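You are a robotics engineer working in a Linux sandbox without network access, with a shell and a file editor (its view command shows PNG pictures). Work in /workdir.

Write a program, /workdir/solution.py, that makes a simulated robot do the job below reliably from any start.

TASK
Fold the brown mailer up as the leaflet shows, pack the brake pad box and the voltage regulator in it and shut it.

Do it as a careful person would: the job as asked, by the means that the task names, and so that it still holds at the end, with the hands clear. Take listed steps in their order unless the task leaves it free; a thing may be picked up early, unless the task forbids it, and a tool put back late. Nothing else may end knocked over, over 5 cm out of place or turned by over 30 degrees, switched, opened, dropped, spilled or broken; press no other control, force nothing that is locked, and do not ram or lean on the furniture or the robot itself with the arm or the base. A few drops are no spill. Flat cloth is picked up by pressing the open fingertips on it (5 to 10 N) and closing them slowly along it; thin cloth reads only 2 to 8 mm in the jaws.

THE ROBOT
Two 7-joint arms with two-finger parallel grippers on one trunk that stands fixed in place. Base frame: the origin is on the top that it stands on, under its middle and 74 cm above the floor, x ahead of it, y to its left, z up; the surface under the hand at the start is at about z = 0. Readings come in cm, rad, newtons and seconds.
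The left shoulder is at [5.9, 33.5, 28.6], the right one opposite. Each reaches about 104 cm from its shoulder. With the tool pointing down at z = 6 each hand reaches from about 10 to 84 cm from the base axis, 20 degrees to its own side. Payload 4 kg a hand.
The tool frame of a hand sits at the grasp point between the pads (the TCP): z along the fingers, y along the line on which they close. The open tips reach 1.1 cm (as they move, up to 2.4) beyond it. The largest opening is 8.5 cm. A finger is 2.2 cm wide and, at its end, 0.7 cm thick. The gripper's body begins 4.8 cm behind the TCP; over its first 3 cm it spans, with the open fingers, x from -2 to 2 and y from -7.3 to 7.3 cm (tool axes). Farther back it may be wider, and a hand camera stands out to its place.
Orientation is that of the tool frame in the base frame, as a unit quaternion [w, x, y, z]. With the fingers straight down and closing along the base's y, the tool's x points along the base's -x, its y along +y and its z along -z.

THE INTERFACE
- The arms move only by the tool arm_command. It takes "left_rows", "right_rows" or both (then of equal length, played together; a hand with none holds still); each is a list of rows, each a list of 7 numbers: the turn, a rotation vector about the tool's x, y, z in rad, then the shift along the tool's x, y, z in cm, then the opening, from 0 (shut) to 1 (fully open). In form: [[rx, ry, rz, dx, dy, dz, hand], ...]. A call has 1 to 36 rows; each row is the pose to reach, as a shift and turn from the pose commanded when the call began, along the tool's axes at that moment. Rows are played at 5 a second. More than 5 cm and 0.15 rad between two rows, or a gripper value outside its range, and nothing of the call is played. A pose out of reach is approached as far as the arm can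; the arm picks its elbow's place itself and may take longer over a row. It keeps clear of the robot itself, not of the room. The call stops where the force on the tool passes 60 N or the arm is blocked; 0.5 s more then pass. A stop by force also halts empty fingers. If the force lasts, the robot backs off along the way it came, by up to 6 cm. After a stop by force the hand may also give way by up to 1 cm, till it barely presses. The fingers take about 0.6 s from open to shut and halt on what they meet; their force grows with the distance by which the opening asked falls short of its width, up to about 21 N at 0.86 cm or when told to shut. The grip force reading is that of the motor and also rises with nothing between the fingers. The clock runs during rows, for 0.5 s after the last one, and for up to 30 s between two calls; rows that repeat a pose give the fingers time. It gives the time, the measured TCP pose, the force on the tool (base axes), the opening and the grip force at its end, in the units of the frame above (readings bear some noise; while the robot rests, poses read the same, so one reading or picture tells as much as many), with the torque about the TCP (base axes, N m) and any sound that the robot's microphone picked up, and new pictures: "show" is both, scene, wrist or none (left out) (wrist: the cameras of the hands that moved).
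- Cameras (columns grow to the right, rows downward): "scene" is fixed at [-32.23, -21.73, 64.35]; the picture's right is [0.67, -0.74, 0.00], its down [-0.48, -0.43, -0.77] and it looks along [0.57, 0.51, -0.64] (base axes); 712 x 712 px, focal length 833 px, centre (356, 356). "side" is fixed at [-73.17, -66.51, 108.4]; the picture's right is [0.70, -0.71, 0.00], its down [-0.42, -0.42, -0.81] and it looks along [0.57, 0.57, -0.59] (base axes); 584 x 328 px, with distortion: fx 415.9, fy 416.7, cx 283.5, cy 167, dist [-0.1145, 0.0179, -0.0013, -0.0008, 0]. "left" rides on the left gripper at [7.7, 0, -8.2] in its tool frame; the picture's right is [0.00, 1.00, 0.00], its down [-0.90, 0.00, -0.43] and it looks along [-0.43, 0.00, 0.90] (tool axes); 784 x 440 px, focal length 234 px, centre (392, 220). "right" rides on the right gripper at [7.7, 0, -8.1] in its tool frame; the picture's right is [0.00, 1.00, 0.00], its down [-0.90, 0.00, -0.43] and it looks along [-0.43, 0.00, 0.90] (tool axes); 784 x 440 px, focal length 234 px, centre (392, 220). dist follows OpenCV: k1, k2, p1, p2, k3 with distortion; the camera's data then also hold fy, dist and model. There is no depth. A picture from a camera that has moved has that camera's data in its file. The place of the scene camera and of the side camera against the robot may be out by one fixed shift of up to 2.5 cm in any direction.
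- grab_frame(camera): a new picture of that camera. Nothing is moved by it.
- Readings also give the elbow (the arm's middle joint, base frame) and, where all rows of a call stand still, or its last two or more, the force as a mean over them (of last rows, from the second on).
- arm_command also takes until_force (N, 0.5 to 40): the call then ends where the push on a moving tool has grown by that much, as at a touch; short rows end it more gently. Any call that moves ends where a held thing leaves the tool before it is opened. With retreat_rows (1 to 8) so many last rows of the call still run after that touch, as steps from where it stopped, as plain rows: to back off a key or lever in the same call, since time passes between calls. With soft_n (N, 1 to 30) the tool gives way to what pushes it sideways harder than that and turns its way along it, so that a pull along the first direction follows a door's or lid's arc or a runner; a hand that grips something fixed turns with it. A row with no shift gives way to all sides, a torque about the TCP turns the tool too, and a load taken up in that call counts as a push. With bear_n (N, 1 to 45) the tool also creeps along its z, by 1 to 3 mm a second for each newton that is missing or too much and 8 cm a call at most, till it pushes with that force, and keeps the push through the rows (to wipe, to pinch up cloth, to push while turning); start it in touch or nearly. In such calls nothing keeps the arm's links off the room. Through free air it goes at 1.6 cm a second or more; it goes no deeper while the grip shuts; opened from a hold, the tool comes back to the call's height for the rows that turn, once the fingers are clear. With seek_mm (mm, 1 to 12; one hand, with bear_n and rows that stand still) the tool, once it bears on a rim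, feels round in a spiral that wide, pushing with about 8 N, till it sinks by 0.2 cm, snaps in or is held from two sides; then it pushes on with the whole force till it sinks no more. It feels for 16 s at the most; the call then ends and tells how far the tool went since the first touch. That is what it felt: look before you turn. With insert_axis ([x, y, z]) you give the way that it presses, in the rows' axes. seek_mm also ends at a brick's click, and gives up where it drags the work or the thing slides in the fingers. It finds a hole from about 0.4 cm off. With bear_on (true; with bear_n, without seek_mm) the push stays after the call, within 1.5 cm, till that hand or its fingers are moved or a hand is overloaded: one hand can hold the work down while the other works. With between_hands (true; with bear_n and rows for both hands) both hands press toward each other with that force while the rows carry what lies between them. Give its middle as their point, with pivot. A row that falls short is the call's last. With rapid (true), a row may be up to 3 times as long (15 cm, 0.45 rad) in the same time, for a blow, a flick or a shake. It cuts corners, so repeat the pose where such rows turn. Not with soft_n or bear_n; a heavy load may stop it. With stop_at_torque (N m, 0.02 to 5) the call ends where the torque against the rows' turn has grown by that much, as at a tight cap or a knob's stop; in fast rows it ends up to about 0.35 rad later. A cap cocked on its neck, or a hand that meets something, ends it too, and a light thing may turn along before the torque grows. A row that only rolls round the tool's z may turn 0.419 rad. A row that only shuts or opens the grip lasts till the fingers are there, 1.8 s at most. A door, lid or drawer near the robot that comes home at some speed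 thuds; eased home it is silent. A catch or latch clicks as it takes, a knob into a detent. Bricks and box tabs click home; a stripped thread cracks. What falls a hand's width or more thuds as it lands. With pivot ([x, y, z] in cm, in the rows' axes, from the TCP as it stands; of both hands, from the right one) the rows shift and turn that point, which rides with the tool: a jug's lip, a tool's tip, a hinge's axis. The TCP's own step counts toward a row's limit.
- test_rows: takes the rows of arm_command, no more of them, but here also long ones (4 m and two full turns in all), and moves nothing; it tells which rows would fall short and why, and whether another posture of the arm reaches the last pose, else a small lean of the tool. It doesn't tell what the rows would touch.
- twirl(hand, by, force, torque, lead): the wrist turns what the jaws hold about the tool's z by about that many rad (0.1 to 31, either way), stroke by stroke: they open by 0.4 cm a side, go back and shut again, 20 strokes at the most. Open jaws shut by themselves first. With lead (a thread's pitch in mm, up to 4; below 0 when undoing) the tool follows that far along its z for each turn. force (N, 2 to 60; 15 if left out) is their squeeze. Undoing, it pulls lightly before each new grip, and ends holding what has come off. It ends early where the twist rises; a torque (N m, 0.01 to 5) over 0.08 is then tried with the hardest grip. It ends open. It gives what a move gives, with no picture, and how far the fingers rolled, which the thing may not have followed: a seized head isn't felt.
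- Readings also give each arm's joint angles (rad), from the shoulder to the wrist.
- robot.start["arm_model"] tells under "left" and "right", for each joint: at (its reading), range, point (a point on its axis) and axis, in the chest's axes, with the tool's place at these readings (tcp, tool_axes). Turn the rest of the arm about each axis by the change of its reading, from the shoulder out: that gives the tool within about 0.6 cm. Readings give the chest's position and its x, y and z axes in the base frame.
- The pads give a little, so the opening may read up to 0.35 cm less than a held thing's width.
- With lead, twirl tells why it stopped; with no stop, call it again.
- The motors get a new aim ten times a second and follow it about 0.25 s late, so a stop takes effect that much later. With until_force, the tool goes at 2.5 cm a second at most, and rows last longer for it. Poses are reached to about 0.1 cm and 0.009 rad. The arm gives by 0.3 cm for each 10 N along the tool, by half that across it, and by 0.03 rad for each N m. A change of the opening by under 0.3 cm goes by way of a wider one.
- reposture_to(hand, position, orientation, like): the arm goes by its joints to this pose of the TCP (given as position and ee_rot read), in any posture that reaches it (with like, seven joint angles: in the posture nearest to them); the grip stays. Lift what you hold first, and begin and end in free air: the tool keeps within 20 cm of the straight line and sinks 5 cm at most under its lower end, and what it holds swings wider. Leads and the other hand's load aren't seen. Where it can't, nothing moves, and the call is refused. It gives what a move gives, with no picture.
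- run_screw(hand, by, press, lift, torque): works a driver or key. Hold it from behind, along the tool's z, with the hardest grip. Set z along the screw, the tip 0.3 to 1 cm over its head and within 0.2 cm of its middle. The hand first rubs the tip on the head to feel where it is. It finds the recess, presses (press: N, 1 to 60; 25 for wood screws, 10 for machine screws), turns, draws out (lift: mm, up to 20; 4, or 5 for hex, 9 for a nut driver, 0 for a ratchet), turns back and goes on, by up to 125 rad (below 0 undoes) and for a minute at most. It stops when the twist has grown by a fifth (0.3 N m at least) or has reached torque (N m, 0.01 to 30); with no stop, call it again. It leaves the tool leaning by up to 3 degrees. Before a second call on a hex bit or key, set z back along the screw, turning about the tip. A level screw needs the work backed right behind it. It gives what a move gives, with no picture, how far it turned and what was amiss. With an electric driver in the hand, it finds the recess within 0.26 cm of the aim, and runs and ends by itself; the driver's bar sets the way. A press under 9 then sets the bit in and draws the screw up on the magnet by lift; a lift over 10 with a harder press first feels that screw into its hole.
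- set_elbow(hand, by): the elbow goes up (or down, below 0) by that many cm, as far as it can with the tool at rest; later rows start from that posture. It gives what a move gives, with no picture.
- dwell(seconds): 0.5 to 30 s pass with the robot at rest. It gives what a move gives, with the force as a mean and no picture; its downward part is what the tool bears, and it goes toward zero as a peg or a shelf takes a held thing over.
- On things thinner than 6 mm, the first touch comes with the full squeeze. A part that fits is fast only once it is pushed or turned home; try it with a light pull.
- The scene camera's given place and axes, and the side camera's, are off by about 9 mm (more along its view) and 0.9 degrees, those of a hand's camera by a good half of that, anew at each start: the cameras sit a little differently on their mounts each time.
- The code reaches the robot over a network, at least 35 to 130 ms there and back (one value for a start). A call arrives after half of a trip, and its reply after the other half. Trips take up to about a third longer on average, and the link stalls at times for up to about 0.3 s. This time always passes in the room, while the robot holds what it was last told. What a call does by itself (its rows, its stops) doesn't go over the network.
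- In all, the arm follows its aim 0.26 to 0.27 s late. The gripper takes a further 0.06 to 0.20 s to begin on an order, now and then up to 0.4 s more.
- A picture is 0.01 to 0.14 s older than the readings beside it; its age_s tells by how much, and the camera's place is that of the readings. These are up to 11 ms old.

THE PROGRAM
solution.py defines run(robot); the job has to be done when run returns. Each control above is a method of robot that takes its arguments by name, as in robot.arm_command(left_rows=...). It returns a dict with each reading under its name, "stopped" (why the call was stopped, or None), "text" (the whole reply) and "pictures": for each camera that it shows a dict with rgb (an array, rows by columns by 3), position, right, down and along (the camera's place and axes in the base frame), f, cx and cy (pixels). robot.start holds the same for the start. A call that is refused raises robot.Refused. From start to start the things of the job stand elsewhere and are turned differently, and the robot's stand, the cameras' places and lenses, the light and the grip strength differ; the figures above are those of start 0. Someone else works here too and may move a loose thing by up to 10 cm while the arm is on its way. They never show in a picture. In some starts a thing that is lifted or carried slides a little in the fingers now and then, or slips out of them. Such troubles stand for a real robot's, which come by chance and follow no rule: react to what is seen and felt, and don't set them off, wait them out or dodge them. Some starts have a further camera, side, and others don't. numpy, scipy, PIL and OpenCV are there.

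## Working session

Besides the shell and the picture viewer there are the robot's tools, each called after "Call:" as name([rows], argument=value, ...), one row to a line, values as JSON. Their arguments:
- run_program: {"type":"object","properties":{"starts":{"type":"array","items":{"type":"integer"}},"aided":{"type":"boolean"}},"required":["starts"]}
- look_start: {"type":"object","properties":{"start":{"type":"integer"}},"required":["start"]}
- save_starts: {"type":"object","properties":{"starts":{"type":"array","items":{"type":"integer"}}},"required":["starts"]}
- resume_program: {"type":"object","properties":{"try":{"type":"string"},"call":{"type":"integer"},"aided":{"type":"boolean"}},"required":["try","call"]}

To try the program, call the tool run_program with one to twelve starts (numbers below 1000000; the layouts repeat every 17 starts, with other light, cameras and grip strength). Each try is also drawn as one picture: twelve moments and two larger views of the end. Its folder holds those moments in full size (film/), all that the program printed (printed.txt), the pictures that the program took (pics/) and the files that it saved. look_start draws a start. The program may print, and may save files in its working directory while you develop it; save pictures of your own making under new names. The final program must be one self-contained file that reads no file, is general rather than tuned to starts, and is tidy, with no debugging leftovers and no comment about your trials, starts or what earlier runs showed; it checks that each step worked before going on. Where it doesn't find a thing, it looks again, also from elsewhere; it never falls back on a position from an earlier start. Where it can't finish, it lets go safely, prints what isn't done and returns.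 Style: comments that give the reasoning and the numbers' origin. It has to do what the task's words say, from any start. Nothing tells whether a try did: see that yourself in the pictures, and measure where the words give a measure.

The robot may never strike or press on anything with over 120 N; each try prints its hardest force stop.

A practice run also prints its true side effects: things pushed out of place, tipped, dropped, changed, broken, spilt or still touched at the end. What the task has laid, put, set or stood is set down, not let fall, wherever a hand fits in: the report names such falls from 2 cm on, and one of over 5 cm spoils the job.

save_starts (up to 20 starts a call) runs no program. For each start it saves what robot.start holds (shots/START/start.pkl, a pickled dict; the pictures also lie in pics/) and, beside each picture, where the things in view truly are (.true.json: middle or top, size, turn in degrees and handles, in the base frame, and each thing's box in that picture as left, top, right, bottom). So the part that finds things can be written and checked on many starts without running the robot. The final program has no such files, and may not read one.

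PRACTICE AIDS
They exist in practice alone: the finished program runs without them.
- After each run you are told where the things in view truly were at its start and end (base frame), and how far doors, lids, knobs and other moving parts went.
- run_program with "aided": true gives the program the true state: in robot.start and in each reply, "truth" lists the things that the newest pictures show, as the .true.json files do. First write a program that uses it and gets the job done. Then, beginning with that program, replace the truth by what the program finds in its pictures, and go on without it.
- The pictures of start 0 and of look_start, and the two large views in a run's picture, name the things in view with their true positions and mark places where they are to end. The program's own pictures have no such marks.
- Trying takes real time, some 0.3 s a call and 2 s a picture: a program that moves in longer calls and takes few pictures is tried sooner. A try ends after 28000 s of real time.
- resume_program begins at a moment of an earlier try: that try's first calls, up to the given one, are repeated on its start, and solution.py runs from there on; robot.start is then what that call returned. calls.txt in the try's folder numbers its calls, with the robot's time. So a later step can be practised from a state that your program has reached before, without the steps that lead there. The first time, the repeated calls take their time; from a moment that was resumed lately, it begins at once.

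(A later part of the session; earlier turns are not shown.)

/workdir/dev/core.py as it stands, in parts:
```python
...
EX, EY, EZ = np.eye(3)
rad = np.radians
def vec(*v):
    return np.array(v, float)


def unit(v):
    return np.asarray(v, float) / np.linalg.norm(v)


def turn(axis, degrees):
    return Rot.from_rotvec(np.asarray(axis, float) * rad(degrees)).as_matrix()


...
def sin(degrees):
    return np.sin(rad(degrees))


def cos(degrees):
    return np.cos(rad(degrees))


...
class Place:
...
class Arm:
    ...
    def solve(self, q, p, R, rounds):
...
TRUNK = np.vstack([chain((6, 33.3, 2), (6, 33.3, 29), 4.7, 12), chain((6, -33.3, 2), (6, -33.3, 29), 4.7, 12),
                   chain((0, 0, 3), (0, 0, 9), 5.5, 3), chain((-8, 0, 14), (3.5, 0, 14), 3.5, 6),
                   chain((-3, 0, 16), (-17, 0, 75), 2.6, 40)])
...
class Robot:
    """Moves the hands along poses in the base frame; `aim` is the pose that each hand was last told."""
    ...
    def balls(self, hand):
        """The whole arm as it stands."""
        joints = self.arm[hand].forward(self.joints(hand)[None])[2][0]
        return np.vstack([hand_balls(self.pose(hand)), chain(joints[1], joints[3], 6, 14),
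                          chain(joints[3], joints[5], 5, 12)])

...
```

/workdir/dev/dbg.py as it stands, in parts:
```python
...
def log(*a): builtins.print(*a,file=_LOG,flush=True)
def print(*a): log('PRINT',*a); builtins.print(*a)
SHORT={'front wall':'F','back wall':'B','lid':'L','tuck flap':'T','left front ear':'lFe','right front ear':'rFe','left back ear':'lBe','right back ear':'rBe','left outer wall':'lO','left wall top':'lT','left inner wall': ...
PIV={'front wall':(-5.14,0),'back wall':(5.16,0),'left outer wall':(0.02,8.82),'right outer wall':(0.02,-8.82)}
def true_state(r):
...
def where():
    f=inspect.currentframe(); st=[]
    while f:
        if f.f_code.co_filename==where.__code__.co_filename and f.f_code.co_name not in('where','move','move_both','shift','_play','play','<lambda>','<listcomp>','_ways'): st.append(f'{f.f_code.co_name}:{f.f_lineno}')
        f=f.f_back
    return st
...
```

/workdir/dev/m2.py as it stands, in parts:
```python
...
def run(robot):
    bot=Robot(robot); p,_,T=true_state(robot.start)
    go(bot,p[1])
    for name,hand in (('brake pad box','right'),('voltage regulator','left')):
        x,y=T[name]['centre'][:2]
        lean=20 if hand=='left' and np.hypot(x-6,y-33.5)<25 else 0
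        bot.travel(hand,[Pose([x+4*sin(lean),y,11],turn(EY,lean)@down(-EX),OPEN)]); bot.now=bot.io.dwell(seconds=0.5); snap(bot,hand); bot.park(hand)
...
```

```bash
cd /workdir/dev; cat > dv.py <<'EOF'
import pickle,glob,cv2,numpy as np
def load(run):
    out=[]
    for f in sorted(glob.glob(f'/workdir/runs/{run}/view*.pkl')):
        d=pickle.load(open(f,'rb')); d['picture']['rgb']=cv2.imdecode(d['picture']['rgb'],1); out.append(d)
    return out
def montage(ims,k=2,size=(1500,1200)):
    from PIL import Image
    ims=[Image.fromarray(np.clip(i,0,255).astype(np.uint8)).convert('RGB') for i in ims]
    w=max(i.size[0] for i in ims); hs=[max(i.size[1] for i in ims[j:j+k]) for j in range(0,len(ims),k)]
    c=Image.new('RGB',(k*w,sum(hs)))
    for i,m in enumerate(ims): c.paste(m,(i%k*w,sum(hs[:i//k])))
    c.thumbnail(size); c.save('/tmp/v.png')
EOF
python3 -c "
from dv import *
D=load('041_start4'); print(D[0].keys(), D[0]['picture'].keys()); print([[round(d['picture']['f'],1) for d in load(f'041_start{n}')][::2] for n in (0,3,4,5)])
montage([d['picture']['rgb'] for d in D[1:5]+D[6:]],2,(1400,1200))"
```

```text
dict_keys(['stopped', 'text', 'time', 'left_position', 'left_ee_rot', 'left_ft_force', 'left_torque', 'left_gripper_width', 'left_finger_force', 'left_joint angles', 'left_elbow', 'right_position', 'right_ee_rot', 'right_ft_force', 'right_torque', 'right_gripper_width', 'right_finger_force', 'right_joint angles', 'right_elbow', "right joints allow a turn about the tool's z of", 'chest position', 'chest axes', 'truth', 'taken', 'picture', 'camera', 'tag']) dict_keys(['position', 'right', 'down', 'along', 'f', 'cx', 'cy', 'age_s', 'rgb'])
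[[833.0, 234.3, 234.3, 234.3], [978.1, 234.3, 234.3, 234.3], [978.1, 234.3, 234.3, 234.3], [692.8, 234.3, 234.3, 234.3]]
```

View /tmp/v.png

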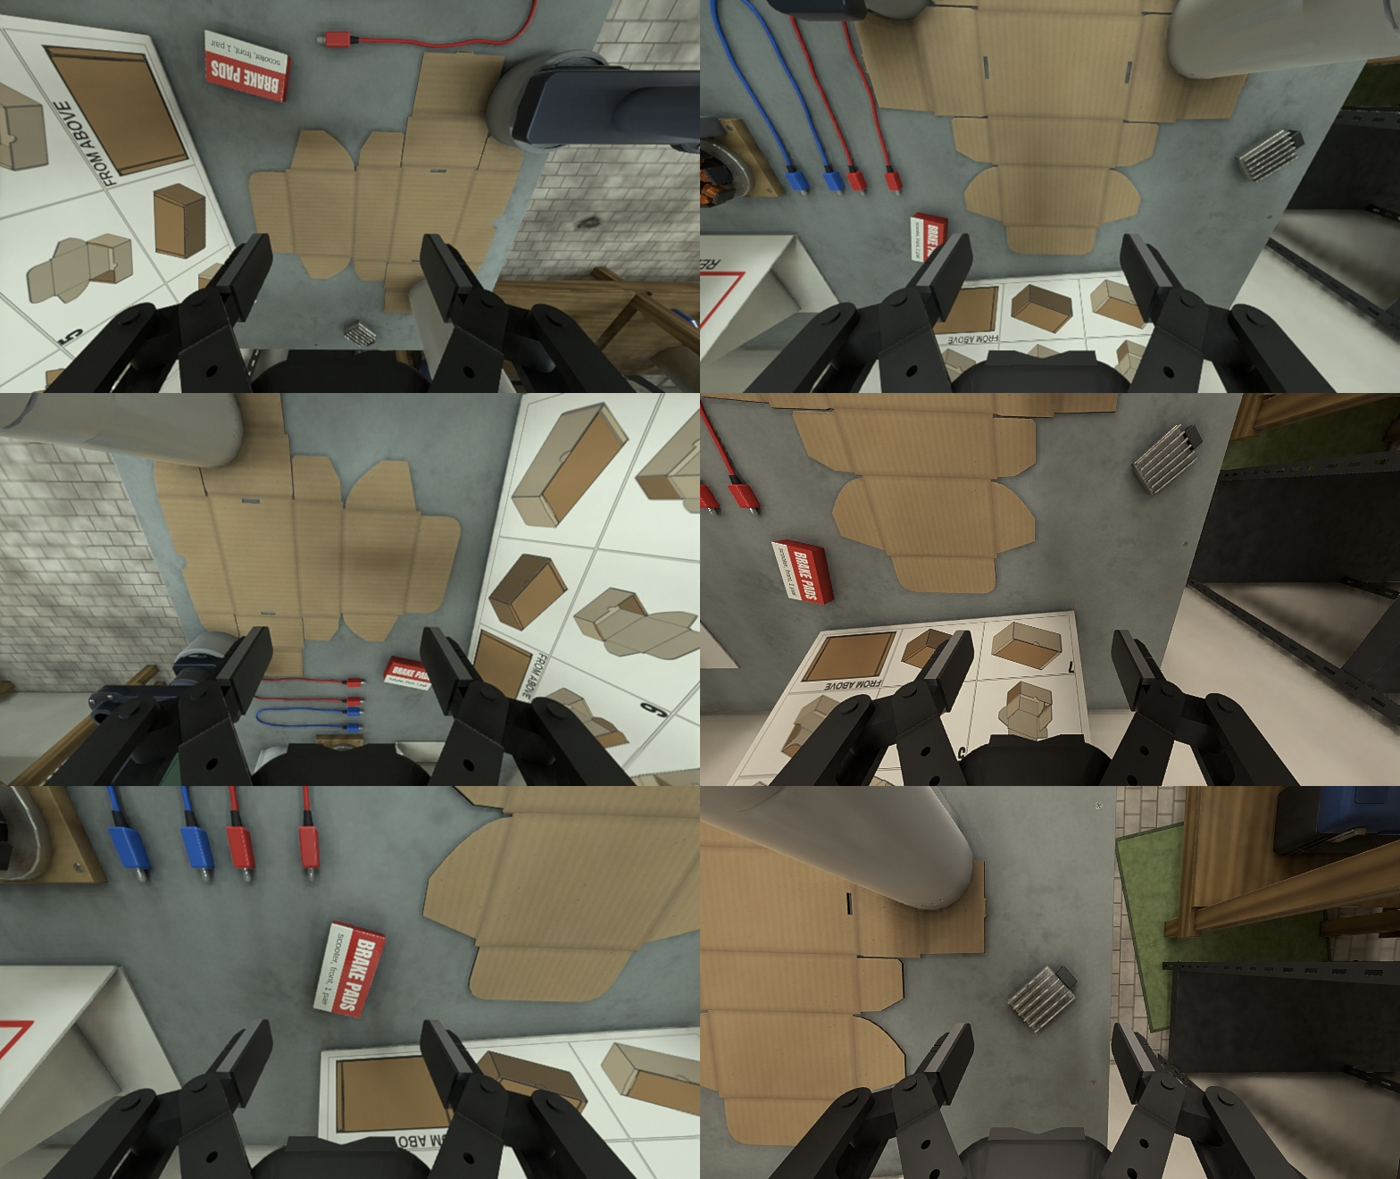

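```bash
cd /workdir/dev; cat > sight.py <<'EOF'


# ---------------------------------------------------------------------------------------------------------------
# The mailer. Its own frame has the origin under the middle of its floor, x toward the lid and y to the left.
# All sizes are measured on the flat blank, in cm.

CARD = 0.3
MID = CARD / 2
HALF_X, HALF_Y = 5.15, 8.82
WALL, LID, TUCK = 6.3, 9.96, 5.65
EAR_Y, WING_Y = 8.48, 7.7
SIDE_FLAP = 12.98
SIDE = {"left": 1, "right": -1}


def cut_pattern():
    """The panels as (name, parent, outline). The crease to the parent runs from the last corner to the first."""
    def whole(half):
        return [(x, -y) for x, y in half] + half[::-1]

    def across(half):
        return half + [(-x, y) for x, y in half[::-1]]

    top, rim = HALF_X + WALL, HALF_X + WALL + LID
    ear = [(11.15, EAR_Y), (11.1, 10.7), (9.65, 13.15), (5.45, 13.15), (5.45, EAR_Y)]
    wing = [(20.7, WING_Y), (19.0, 12.9), (16.3, 12.9), (14.3, 11.6), (12.9, 10.0), (11.8, WING_Y)]
    panels = [("floor", None, whole([(-HALF_X, HALF_Y), (HALF_X, HALF_Y)])),
              ("front wall", "floor", whole([(-HALF_X, EAR_Y), (-top, EAR_Y), (-top, 1.1), (-10.5, 0.5)])),
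              ("back wall", "floor", whole([(HALF_X, EAR_Y), (top, EAR_Y)])),
              ("lid", "back wall", whole([(top, WING_Y), (rim, WING_Y)])),
              ("tuck", "lid", whole([(rim, 7.2), (25.3, 7.2), (26.55, 6.65), (rim + TUCK, 5.4)]))]
    for name, side in SIDE.items():
        for part, parent, outline in (("front ear", "front wall", [(-x, y) for x, y in ear]),
                                      ("back ear", "back wall", ear),
                                      ("outer wall", "floor", across([(5.3, HALF_Y), (5.3, 15.12)])),
                                      ("wall top", name + " outer wall", across([(4.85, 15.12), (4.85, 15.8)])),
                                      ("inner wall", name + " wall top", across([(4.85, 15.8), (4.55, 21.8)])),
                                      ("wing", "lid", wing)):
            panels.append((f"{name} {part}", parent, [(x, side * y) for x, y in outline]))
    return panels


class Panel:
    """One rigid piece of the blank, with points along its outline and the outward direction at each."""

    def __init__(self, parent, outline, all_outlines):
        self.parent = parent
        self.corners = np.array([(x, y, MID) for x, y in outline])
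        middle = self.corners.mean(0)
        ends = np.roll(self.corners, -1, 0)
        winding = np.sign(np.cross(self.corners - middle, ends - middle)[:, 2].sum())
        self.axis = winding * unit(self.corners[0] - self.corners[-1])
        samples = [(a + t * (b - a), winding * np.cross(unit(b - a), EZ)) for a, b in zip(self.corners, ends)
                   for t in np.linspace(0, 1, int(np.linalg.norm(b - a) / 0.6) + 2)[1:-1]]
        self.rim, self.outward = map(np.array, zip(*samples))
        self.crease = np.array([any(cv2.pointPolygonTest(np.float32(o), (x, y), False) > 0 for o in all_outlines)
                                for x, y, _ in self.rim + 0.02 * self.outward])
        self.within = (self.rim + 0.3 * (middle - self.rim))[::4]


PANELS = {name: Panel(parent, outline, [p[2] for p in cut_pattern()]) for name, parent, outline in cut_pattern()}


def panel_frames(state):
    """Where each panel is, as (turn, shift) from the flat blank. `state` has x, y, yaw and an angle per crease."""
    frames = {"floor": (turn(EZ, state["yaw"]), vec(state["x"], state["y"], 0))}
    for name, panel in PANELS.items():
        if panel.parent:
            R, t = frames[panel.parent]
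            turned = R @ turn(panel.axis, state[name])
            frames[name] = turned, t + (R - turned) @ panel.corners[0]
    return frames


# ---------------------------------------------------------------------------------------------------------------
# Seeing.

def ramp(a, low, high):
    return np.clip((a - low) / (high - low), 0, 1)


def sample(image, pixels):
    """The image at pixels (..., 2), zero outside it."""
    return ndimage.map_coordinates(image, [pixels[..., 1], pixels[..., 0]], order=1)


class Camera:
    """What is learnt about a camera: how it is off its stated place (shift, turn), and the table's colour in it."""

    def __init__(self, shift, twist):
        self.doubt = np.repeat([shift, twist], 3)
        self.error = np.zeros(6)
        self.table = None


class View:
    """One picture, with the colours taken relative to the grey table so that the camera's cast drops out."""

    def __init__(self, picture, camera, balls):
        self.camera, self.f = camera, picture["f"]
        self.centre = vec(picture["cx"], picture["cy"]) - 0.5
        self.eye = np.array(picture["position"], float)
        self.axes = np.array([picture[k] for k in ("right", "down", "along")], float)
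        rgb = np.asarray(picture["rgb"], np.float32) + 4
        self.open = np.ones(rgb.shape[:2], np.float32)
        self.hide(balls)
        if camera.table is None:
            camera.table = self.table_colour(rgb)
        r, g, b = np.moveaxis(rgb / camera.table, 2, 0)
        self.light, self.tint = g, r - b
        r, g, b = (np.log(cv2.GaussianBlur(c, (0, 0), 0.8)) for c in (r, g, b))
        # As logarithms, kraft card has red over blue near 0.65 and red over green near 0.3; red print has over 1.
        self.red = ramp(r - g, 0.55, 0.8) * self.open
        self.card = ramp(r - b, 0.25, 0.45) * (1 - self.red) * ramp(self.light, 0.12, 0.2)
        self.grey = 1 - ramp(np.maximum(abs(r - b), abs(r - g)), 0.25, 0.4)

    def table_colour(self, rgb):
        """The table is the least warm of the large surfaces before the robot."""
        pixels = self.project(grid((-5, 40), (-25, 70), 0.5, 0))
        shown = sample(self.open, pixels) > 0.99
        colours = np.column_stack([sample(cv2.blur(rgb[..., k], (3, 3)), pixels)[shown] for k in range(3)])
        colours = colours[colours[:, 1] > 0.5 * np.median(colours[:, 1])]
        warmth = np.log(colours[:, 0] / colours[:, 2])
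        return np.median(colours[abs(warmth - np.percentile(warmth, 20)) < 0.08], 0)

    def hide(self, balls):
        """Blank out the robot."""
        for ball in balls:
            ray = ball[:3] - self.eye
            if ray @ self.axes[2] > ball[3]:
                u = unit(np.cross(ray, self.axes[1]))
                ring = [cos(a) * u + sin(a) * np.cross(unit(ray), u) for a in range(0, 360, 45)]
                outline = self.project(ball[:3] + (1.1 * ball[3] + 0.4) * np.array(ring))
                cv2.fillConvexPoly(self.open, np.int32(outline), 0)

    def project(self, points):
        error = self.camera.error
        local = ((points - self.eye) @ self.axes.T - error[:3]) @ Rot.from_rotvec(error[3:]).as_matrix()
        return self.centre + self.f * local[..., :2] / np.maximum(local[..., 2:], 0.5)

    def plan(self, image, points):
        """The image as it lies on the given points, zero where the robot hides them."""
        return sample(image * self.open, self.project(points))

    def cover(self, frames):
        """The pixels that the mailer would fill."""
        mask = np.zeros(self.open.shape, np.float32)
        for name, (R, t) in frames.items():
            cv2.fillPoly(mask, [np.int32(8 * self.project(PANELS[name].corners @ R.T + t))], 1, shift=3)
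        return mask

    def outline(self, frames):
        """Points of the mailer's silhouette: {panel: flat points}, and their pixels and normals in the picture."""
        mask, flat, pixels, normals = self.cover(frames), {}, [], []
        for name, (R, t) in frames.items():
            panel = PANELS[name]
            ray = R.T @ (self.eye - t) - panel.rim
            along = np.cross(EZ, panel.outward)
            aside = np.cross(along, ray) * np.sign(ray[:, 2:])
            aside /= np.linalg.norm(aside, axis=1, keepdims=True) + 1e-9
            # A cut edge is dark, so the brown ends with the face that looks at the camera; a crease is round.
            points = panel.rim + MID * np.where(panel.crease[:, None], aside, np.sign(ray[:, 2:]) * EZ)
            here, ahead, out = (self.project(p @ R.T + t) for p in (points, points + 0.2 * along, points + 0.2 * aside))
            normal = (ahead - here) @ [[0, 1], [-1, 0]]
            normal *= (np.sign(((out - here) * normal).sum(1)) / (np.linalg.norm(normal, axis=1) + 1e-9))[:, None]
            shown = np.all([sample(mask, out + k * normal) < 0.5 for k in (1, 3, 5)]
                           + [sample(self.open, here + k * normal) > 0.99 for k in (-4, 4)], 0)
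            flat[name] = points[shown]
            pixels.append(here[shown])
            normals.append(normal[shown])
        return flat, np.vstack(pixels), np.vstack(normals)

    def card_edge(self, pixels, normals, reach):
        """How far along each normal the card ends, within `reach` pixels; NaN where it doesn't."""
        offsets = np.arange(-reach - 3, reach + 3.1, 0.5)
        line = pixels[:, None] + offsets[:, None] * normals[:, None]
        step = ndimage.correlate1d(sample(self.card, line), np.r_[np.ones(6), 0, -np.ones(6)] / 6, 1, mode="nearest")
        step *= ndimage.minimum_filter1d(sample(self.open, line), 13, 1) > 0.99
        best = np.argmax((step - 0.3 * abs(offsets) / reach)[:, 6:-6], 1) + 6
        near = abs(offsets - offsets[best, None]) <= 2
        fall = np.maximum(0, -np.gradient(sample(self.tint, line), axis=1)) ** 2 * near + 1e-12 * near
        return np.where(step[np.arange(len(best)), best] > 0.5, fall @ offsets / fall.sum(1), np.nan)


def grid(xs, ys, pitch, z):
    x, y = np.meshgrid(np.arange(*xs, pitch), np.arange(*ys, pitch), indexing="ij")
    return np.dstack([x, y, np.full(x.shape, z)])


def search_place(views, state, reach, swing):
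    """The state moved to where, within `reach` cm and `swing` degrees, it is brown inside and not around."""
    frames, pitch = panel_frames(state), max(reach / 18, 0.6)
    origin = vec(state["x"], state["y"], 0)
    shifts = grid((-reach, reach), (-reach, reach), pitch, 0).reshape(-1, 1, 3)
    yaws = np.arange(-swing, swing + 1, 4 * pitch)
    inner = np.vstack([PANELS[n].within @ R.T + t for n, (R, t) in frames.items()])
    ring = np.vstack([(PANELS[n].rim + 1.5 * PANELS[n].outward)[::3] @ R.T + t for n, (R, t) in frames.items()])
    score = np.zeros((len(yaws), len(shifts)))
    for view in views:
        vote = (2 * view.card - 1) * view.open
        outer = ring[sample(view.cover(frames), view.project(ring)) < 0.5]
        for k, yaw in enumerate(yaws):
            for points, sign in ((inner, 1), (outer, -1)):
                score[k] += sign * sample(vote, view.project((points - origin) @ turn(EZ, yaw).T + origin + shifts)).mean(1)
    k, j = np.unravel_index(score.argmax(), score.shape)
    return dict(state, x=origin[0] + shifts[j, 0, 0], y=origin[1] + shifts[j, 0, 1], yaw=state["yaw"] + yaws[k])


def search_angles(views, state, ranges):
    """Set each crease in `ranges` to the angle that covers the most card and the least else; ties keep the old."""
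    def score(name, angle):
        frames = panel_frames({**state, name: angle})
        area = sum((view.cover(frames) * vote).sum() for view, vote in zip(views, votes))
        return area / len(views) - 0.02 * abs(angle - expected[name])

    expected, middle = state, vec(state["x"], state["y"], 3)
    votes = [(2 * v.card - 1) * v.open * (np.linalg.norm(v.eye - middle) / v.f) ** 2 for v in views]
    for name in 2 * list(ranges):
        angles = [state[name], *np.arange(*ranges[name], 6.0)]
        state = {**state, name: max(angles, key=lambda angle: score(name, angle))}
    return state


def fit_outline(views, state, doubt, cameras=()):
    """Fit the entries named in `doubt`, and the cameras' errors, to the card's edges by robust least squares.

    Gives the new state and the share of the visible outline that was found where that state has it."""
    def unpack(numbers):
        for k, camera in enumerate(cameras):
            camera.error = numbers[len(doubt) + 6 * k:][:6]
        return {**state, **dict(zip(doubt, numbers))}

    def positions(numbers):
        frames = panel_frames(unpack(numbers))
        return np.concatenate([(v.project(np.vstack([flat[n] @ R.T + t for n, (R, t) in frames.items()])) * normals).sum(1)
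                               for v, (flat, _, normals) in zip(views, outlines)])

    numbers = prior = np.concatenate([[state[k] for k in doubt]] + [c.error for c in cameras])
    scale = np.concatenate([list(doubt.values())] + [c.doubt for c in cameras])
    for reach in (20, 14, 9, 6, 4, 3, 3):
        outlines = [view.outline(panel_frames(unpack(numbers))) for view in views]
        miss = np.concatenate([v.card_edge(pixels, normals, reach) for v, (_, pixels, normals) in zip(views, outlines)])
        found, miss = ~np.isnan(miss), np.nan_to_num(miss)
        now = positions(numbers)
        J = np.column_stack([(positions(numbers + 1e-3 * d) - now) * 1e3 for d in np.diag(scale)])
        change = np.zeros(len(numbers))
        for spread in reach * vec(0.5, 0.3, 0.2):
            # Neighbouring points share their errors, so each counts for a quarter.
            weight = 0.25 * found / (spread ** 2 + (miss - J @ change) ** 2)
            change = np.linalg.solve(J.T * weight @ J + np.eye(len(numbers)), J.T @ (weight * miss) + (prior - numbers) / scale)
        numbers = numbers + change * scale
    return unpack(numbers), (found & (abs(miss) < 2)).sum() / max(len(miss), 40)


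def rectangle(half_length, half_width, yaw, pitch):
    """A turned rectangle as an averaging kernel, and each cell's distance from its long axis."""
    cells = grid((-6.5, 6.51), (-6.5, 6.51), pitch, 0)
    u, v, _ = np.moveaxis((cells - cells.mean((0, 1))) @ turn(EZ, yaw), 2, 0)
    inside = ramp(half_length - abs(u), -pitch / 2, pitch / 2) * ramp(half_width - abs(v), -pitch / 2, pitch / 2)
    return inside, v


def spread_over(image, kernel):
    return cv2.filter2D(image, -1, np.float32(kernel), borderType=cv2.BORDER_CONSTANT)


def brake_box_match(view, points, pitch):
    """Its top is half red and half white, and neither lies around it."""
    red = view.plan(view.red, points)
    printed = np.maximum(red, view.plan(ramp(view.light, 1.2, 1.45) * (1 - view.card), points))

    def match(yaw):
        top, _ = rectangle(4.25, 2.4, yaw, pitch)
        around = rectangle(5.25, 3.4, yaw, pitch)[0] - top
        return (spread_over(printed, top / top.sum() - around / around.sum())
                * ramp(spread_over(red, top / top.sum()), 0.1, 0.22))
    return match


def regulator_match(view, points, pitch):
    """Its fins are grey stripes along it, 0.69 cm apart, on a body of 5.6 by 4.4 cm."""
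    shade = np.log(sample(view.light, view.project(points)) + 0.15)
    stripes = np.clip((shade - cv2.GaussianBlur(shade, (0, 0), 0.4 / pitch)) / 0.15, -1, 1)
    stripes *= cv2.GaussianBlur(view.plan(1 - np.maximum(view.card, view.red), points), (0, 0), 0.3 / pitch)

    def match(yaw):
        top, across = rectangle(2.8, 2.2, yaw, pitch)
        return np.hypot(*(spread_over(stripes, wave(across / 0.69 * 360) * top / top.sum() * 1.6) for wave in (sin, cos)))
    return match


def find_item(views, matcher, around, reach, turn_step=10):
    """The best match of an item's top, 1.8 cm over the table, within `reach` of a point: (score, Place)."""
    pitch = 0.125
    points = grid(*((c - reach - 6, c + reach + 6) for c in around[:2]), pitch, 1.8)
    best = (0, None)
    for view in views:
        match = matcher(view, points, pitch)
        for yaw in range(0, 180, turn_step):
            score = match(yaw)
            if score.max() > best[0]:
                best = score.max(), Place(*points.reshape(-1, 3)[score.argmax(), :2], yaw)
    return best


def find_leaflet(views, y):
    """The line on which the leaflet stands, where the table turns white, as a Place at `y` with x pointing into it."""
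    best = (0, None)
    for yaw in np.arange(-14, 14.1, 1):
        points = Place(0, y, 0)(grid((28, 56), (-16, 16), 0.2, 0))
        points[..., 0] -= (points[..., 1] - y) * np.tan(rad(yaw))
        white = np.max([v.plan(ramp(v.light, 1.15, 1.45) * v.grey, points) for v in views], 0).mean(1)
        rise = ndimage.correlate1d(white, np.r_[np.full(12, -1 / 6), np.full(3, 1 / 3), np.zeros(9)], mode="nearest")
        if rise.max() > best[0]:
            best = rise.max(), Place(28 + 0.2 * rise.argmax(), y, yaw)
    return best
EOF
cat > vt.py <<'EOF'
import os,sys,time; os.chdir('/tmp')
for f in ('core','sight','dbg'): exec(compile(open(f'/workdir/dev/{f}.py').read(),f+'.py','exec'))
print=builtins.print
sys.path.insert(0,'/workdir/dev')
from dv import *
class IO: pass
def mk(run):
    n=int(run.split('start')[1].split('_')[0])%17
    io=IO(); io.start=pickle.load(open(f'/workdir/shots/{n}/start.pkl','rb')); bot=Robot(io)
    cams={'scene':Camera(1.5,.02),'left':Camera(.5,.01),'right':Camera(.5,.01)}
    D=load(run); V=[]
    for d in D:
        bot.now=d; V.append(View(d['picture'],cams[d['camera']],np.vstack([TRUNK,bot.balls('left'),bot.balls('right')]))); V[-1].d=d
    return V,cams,io.start
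def overlay(v,state,zoom=1):
    im=v.d['picture']['rgb']*(0.55+0.45*v.open[...,None]); im=cv2.resize(im.astype(np.uint8),None,fx=zoom,fy=zoom,interpolation=cv2.INTER_CUBIC)
    flat,p,n=v.outline(panel_frames(state)); m=v.card_edge(p,n,3)
    for q,e in zip(p,m): cv2.circle(im,tuple(np.int32(((q+.5)*zoom-.5)*4)),4,(0,255,0) if abs(e)<1 else (255,255,0) if abs(e)<2 else (255,0,0),-1,shift=2)
    return im
FLAT=dict({k:0.0 for k in PANELS},x=18,y=30,yaw=0)
POSE=dict(x=3,y=3,yaw=10)
EOF
cat > t1.py <<'EOF'
exec(open('/workdir/dev/vt.py').read())
res={}
for n in (0,3,4,5,6,9,10,14):
    t=time.time(); V,cams,st=mk(f'041_start{n}'); t1=time.time()
    s=search_place(V[:1],FLAT,36,60); s0=s; t2=time.time()
    s=search_place(V[1:6],s,4,10)
    s,q=fit_outline(V[:6],s,POSE,list(cams.values())); t3=time.time()
    p,_,T=true_state(st)
    print(n,'coarse',(vec(s0['x'],s0['y'],s0['yaw'])-p).round(1),'err',(vec(s['x'],s['y'],s['yaw'])-p).round(2),round(q,2),[(c.error*[1,1,1,57,57,57]).round(1).tolist() for c in cams.values()][1:],np.round([t1-t,t2-t1,t3-t2],1))
    for name,m,k in (('brake pad box',brake_box_match,6),('voltage regulator',regulator_match,7)):
        c=T[name]['centre']; out=[]
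        for vs,a,r,ts in [([v],(22,18),36,10) for v in V[:6]]+[([V[k]],c,6,3)]:
            sc,P=find_item(vs,m,a,r,ts); out.append(f"{sc:.2f}({np.hypot(P.x-c[0],P.y-c[1]):.1f},{(P.yaw-T[name]['yaw']+90)%180-90:.0f})" if P else '-')
        print('   ',name[:5],*out)
    sc,P=find_leaflet(V[1:6],17); l=T['mailer leaflet']; a=rad(l['yaw']+90); print('    leaflet',round(sc,2),round(P.x-(l['centre'][0]-9.65/np.cos(a)-(17-l['centre'][1])*np.tan(a)),2),P.yaw-l['yaw']-90,round(time.time()-t3,1))
    for v in V[1:]:
        flat,p,nn=v.outline(panel_frames(s)); m=v.card_edge(p,nn,5); fr=panel_frames(s); i=0
        for k,P in flat.items():
            R,t=fr[k]
            for q in P:
                j=np.argmin(np.linalg.norm(PANELS[k].rim-q,axis=1)); o=PANELS[k].outward[j]
                sc=(v.project((q+.1*o)@R.T+t)-p[i])@nn[i]*10
                if sc>5: res.setdefault((k,j),[]).append(m[i]/sc)
                i+=1
    if n==4: montage([overlay(v,s) for v in (V[1],V[3],V[4])]+[255*V[4].card])
pickle.dump(res,open('/tmp/res.pkl','wb'))
EOF
python3 t1.py
```

```text
Traceback (most recent call last):
  File "/workdir/dev/t1.py", line 9, in <module>
    print(n,'coarse',(vec(s0['x'],s0['y'],s0['yaw'])-p).round(1),'err',(vec(s['x'],s['y'],s['yaw'])-p).round(2),round(q,2),[(c.error*[1,1,1,57,57,57]).round(1).tolist() for c in cams.values()][1:],np.round([t1-t,t2-t1,t3-t2],1))
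                      ~~~~~~~~~~~~~~~~~~~~~~~~~~~~~~^~
TypeError: unsupported operand type(s) for -: 'float' and 'NoneType'
```

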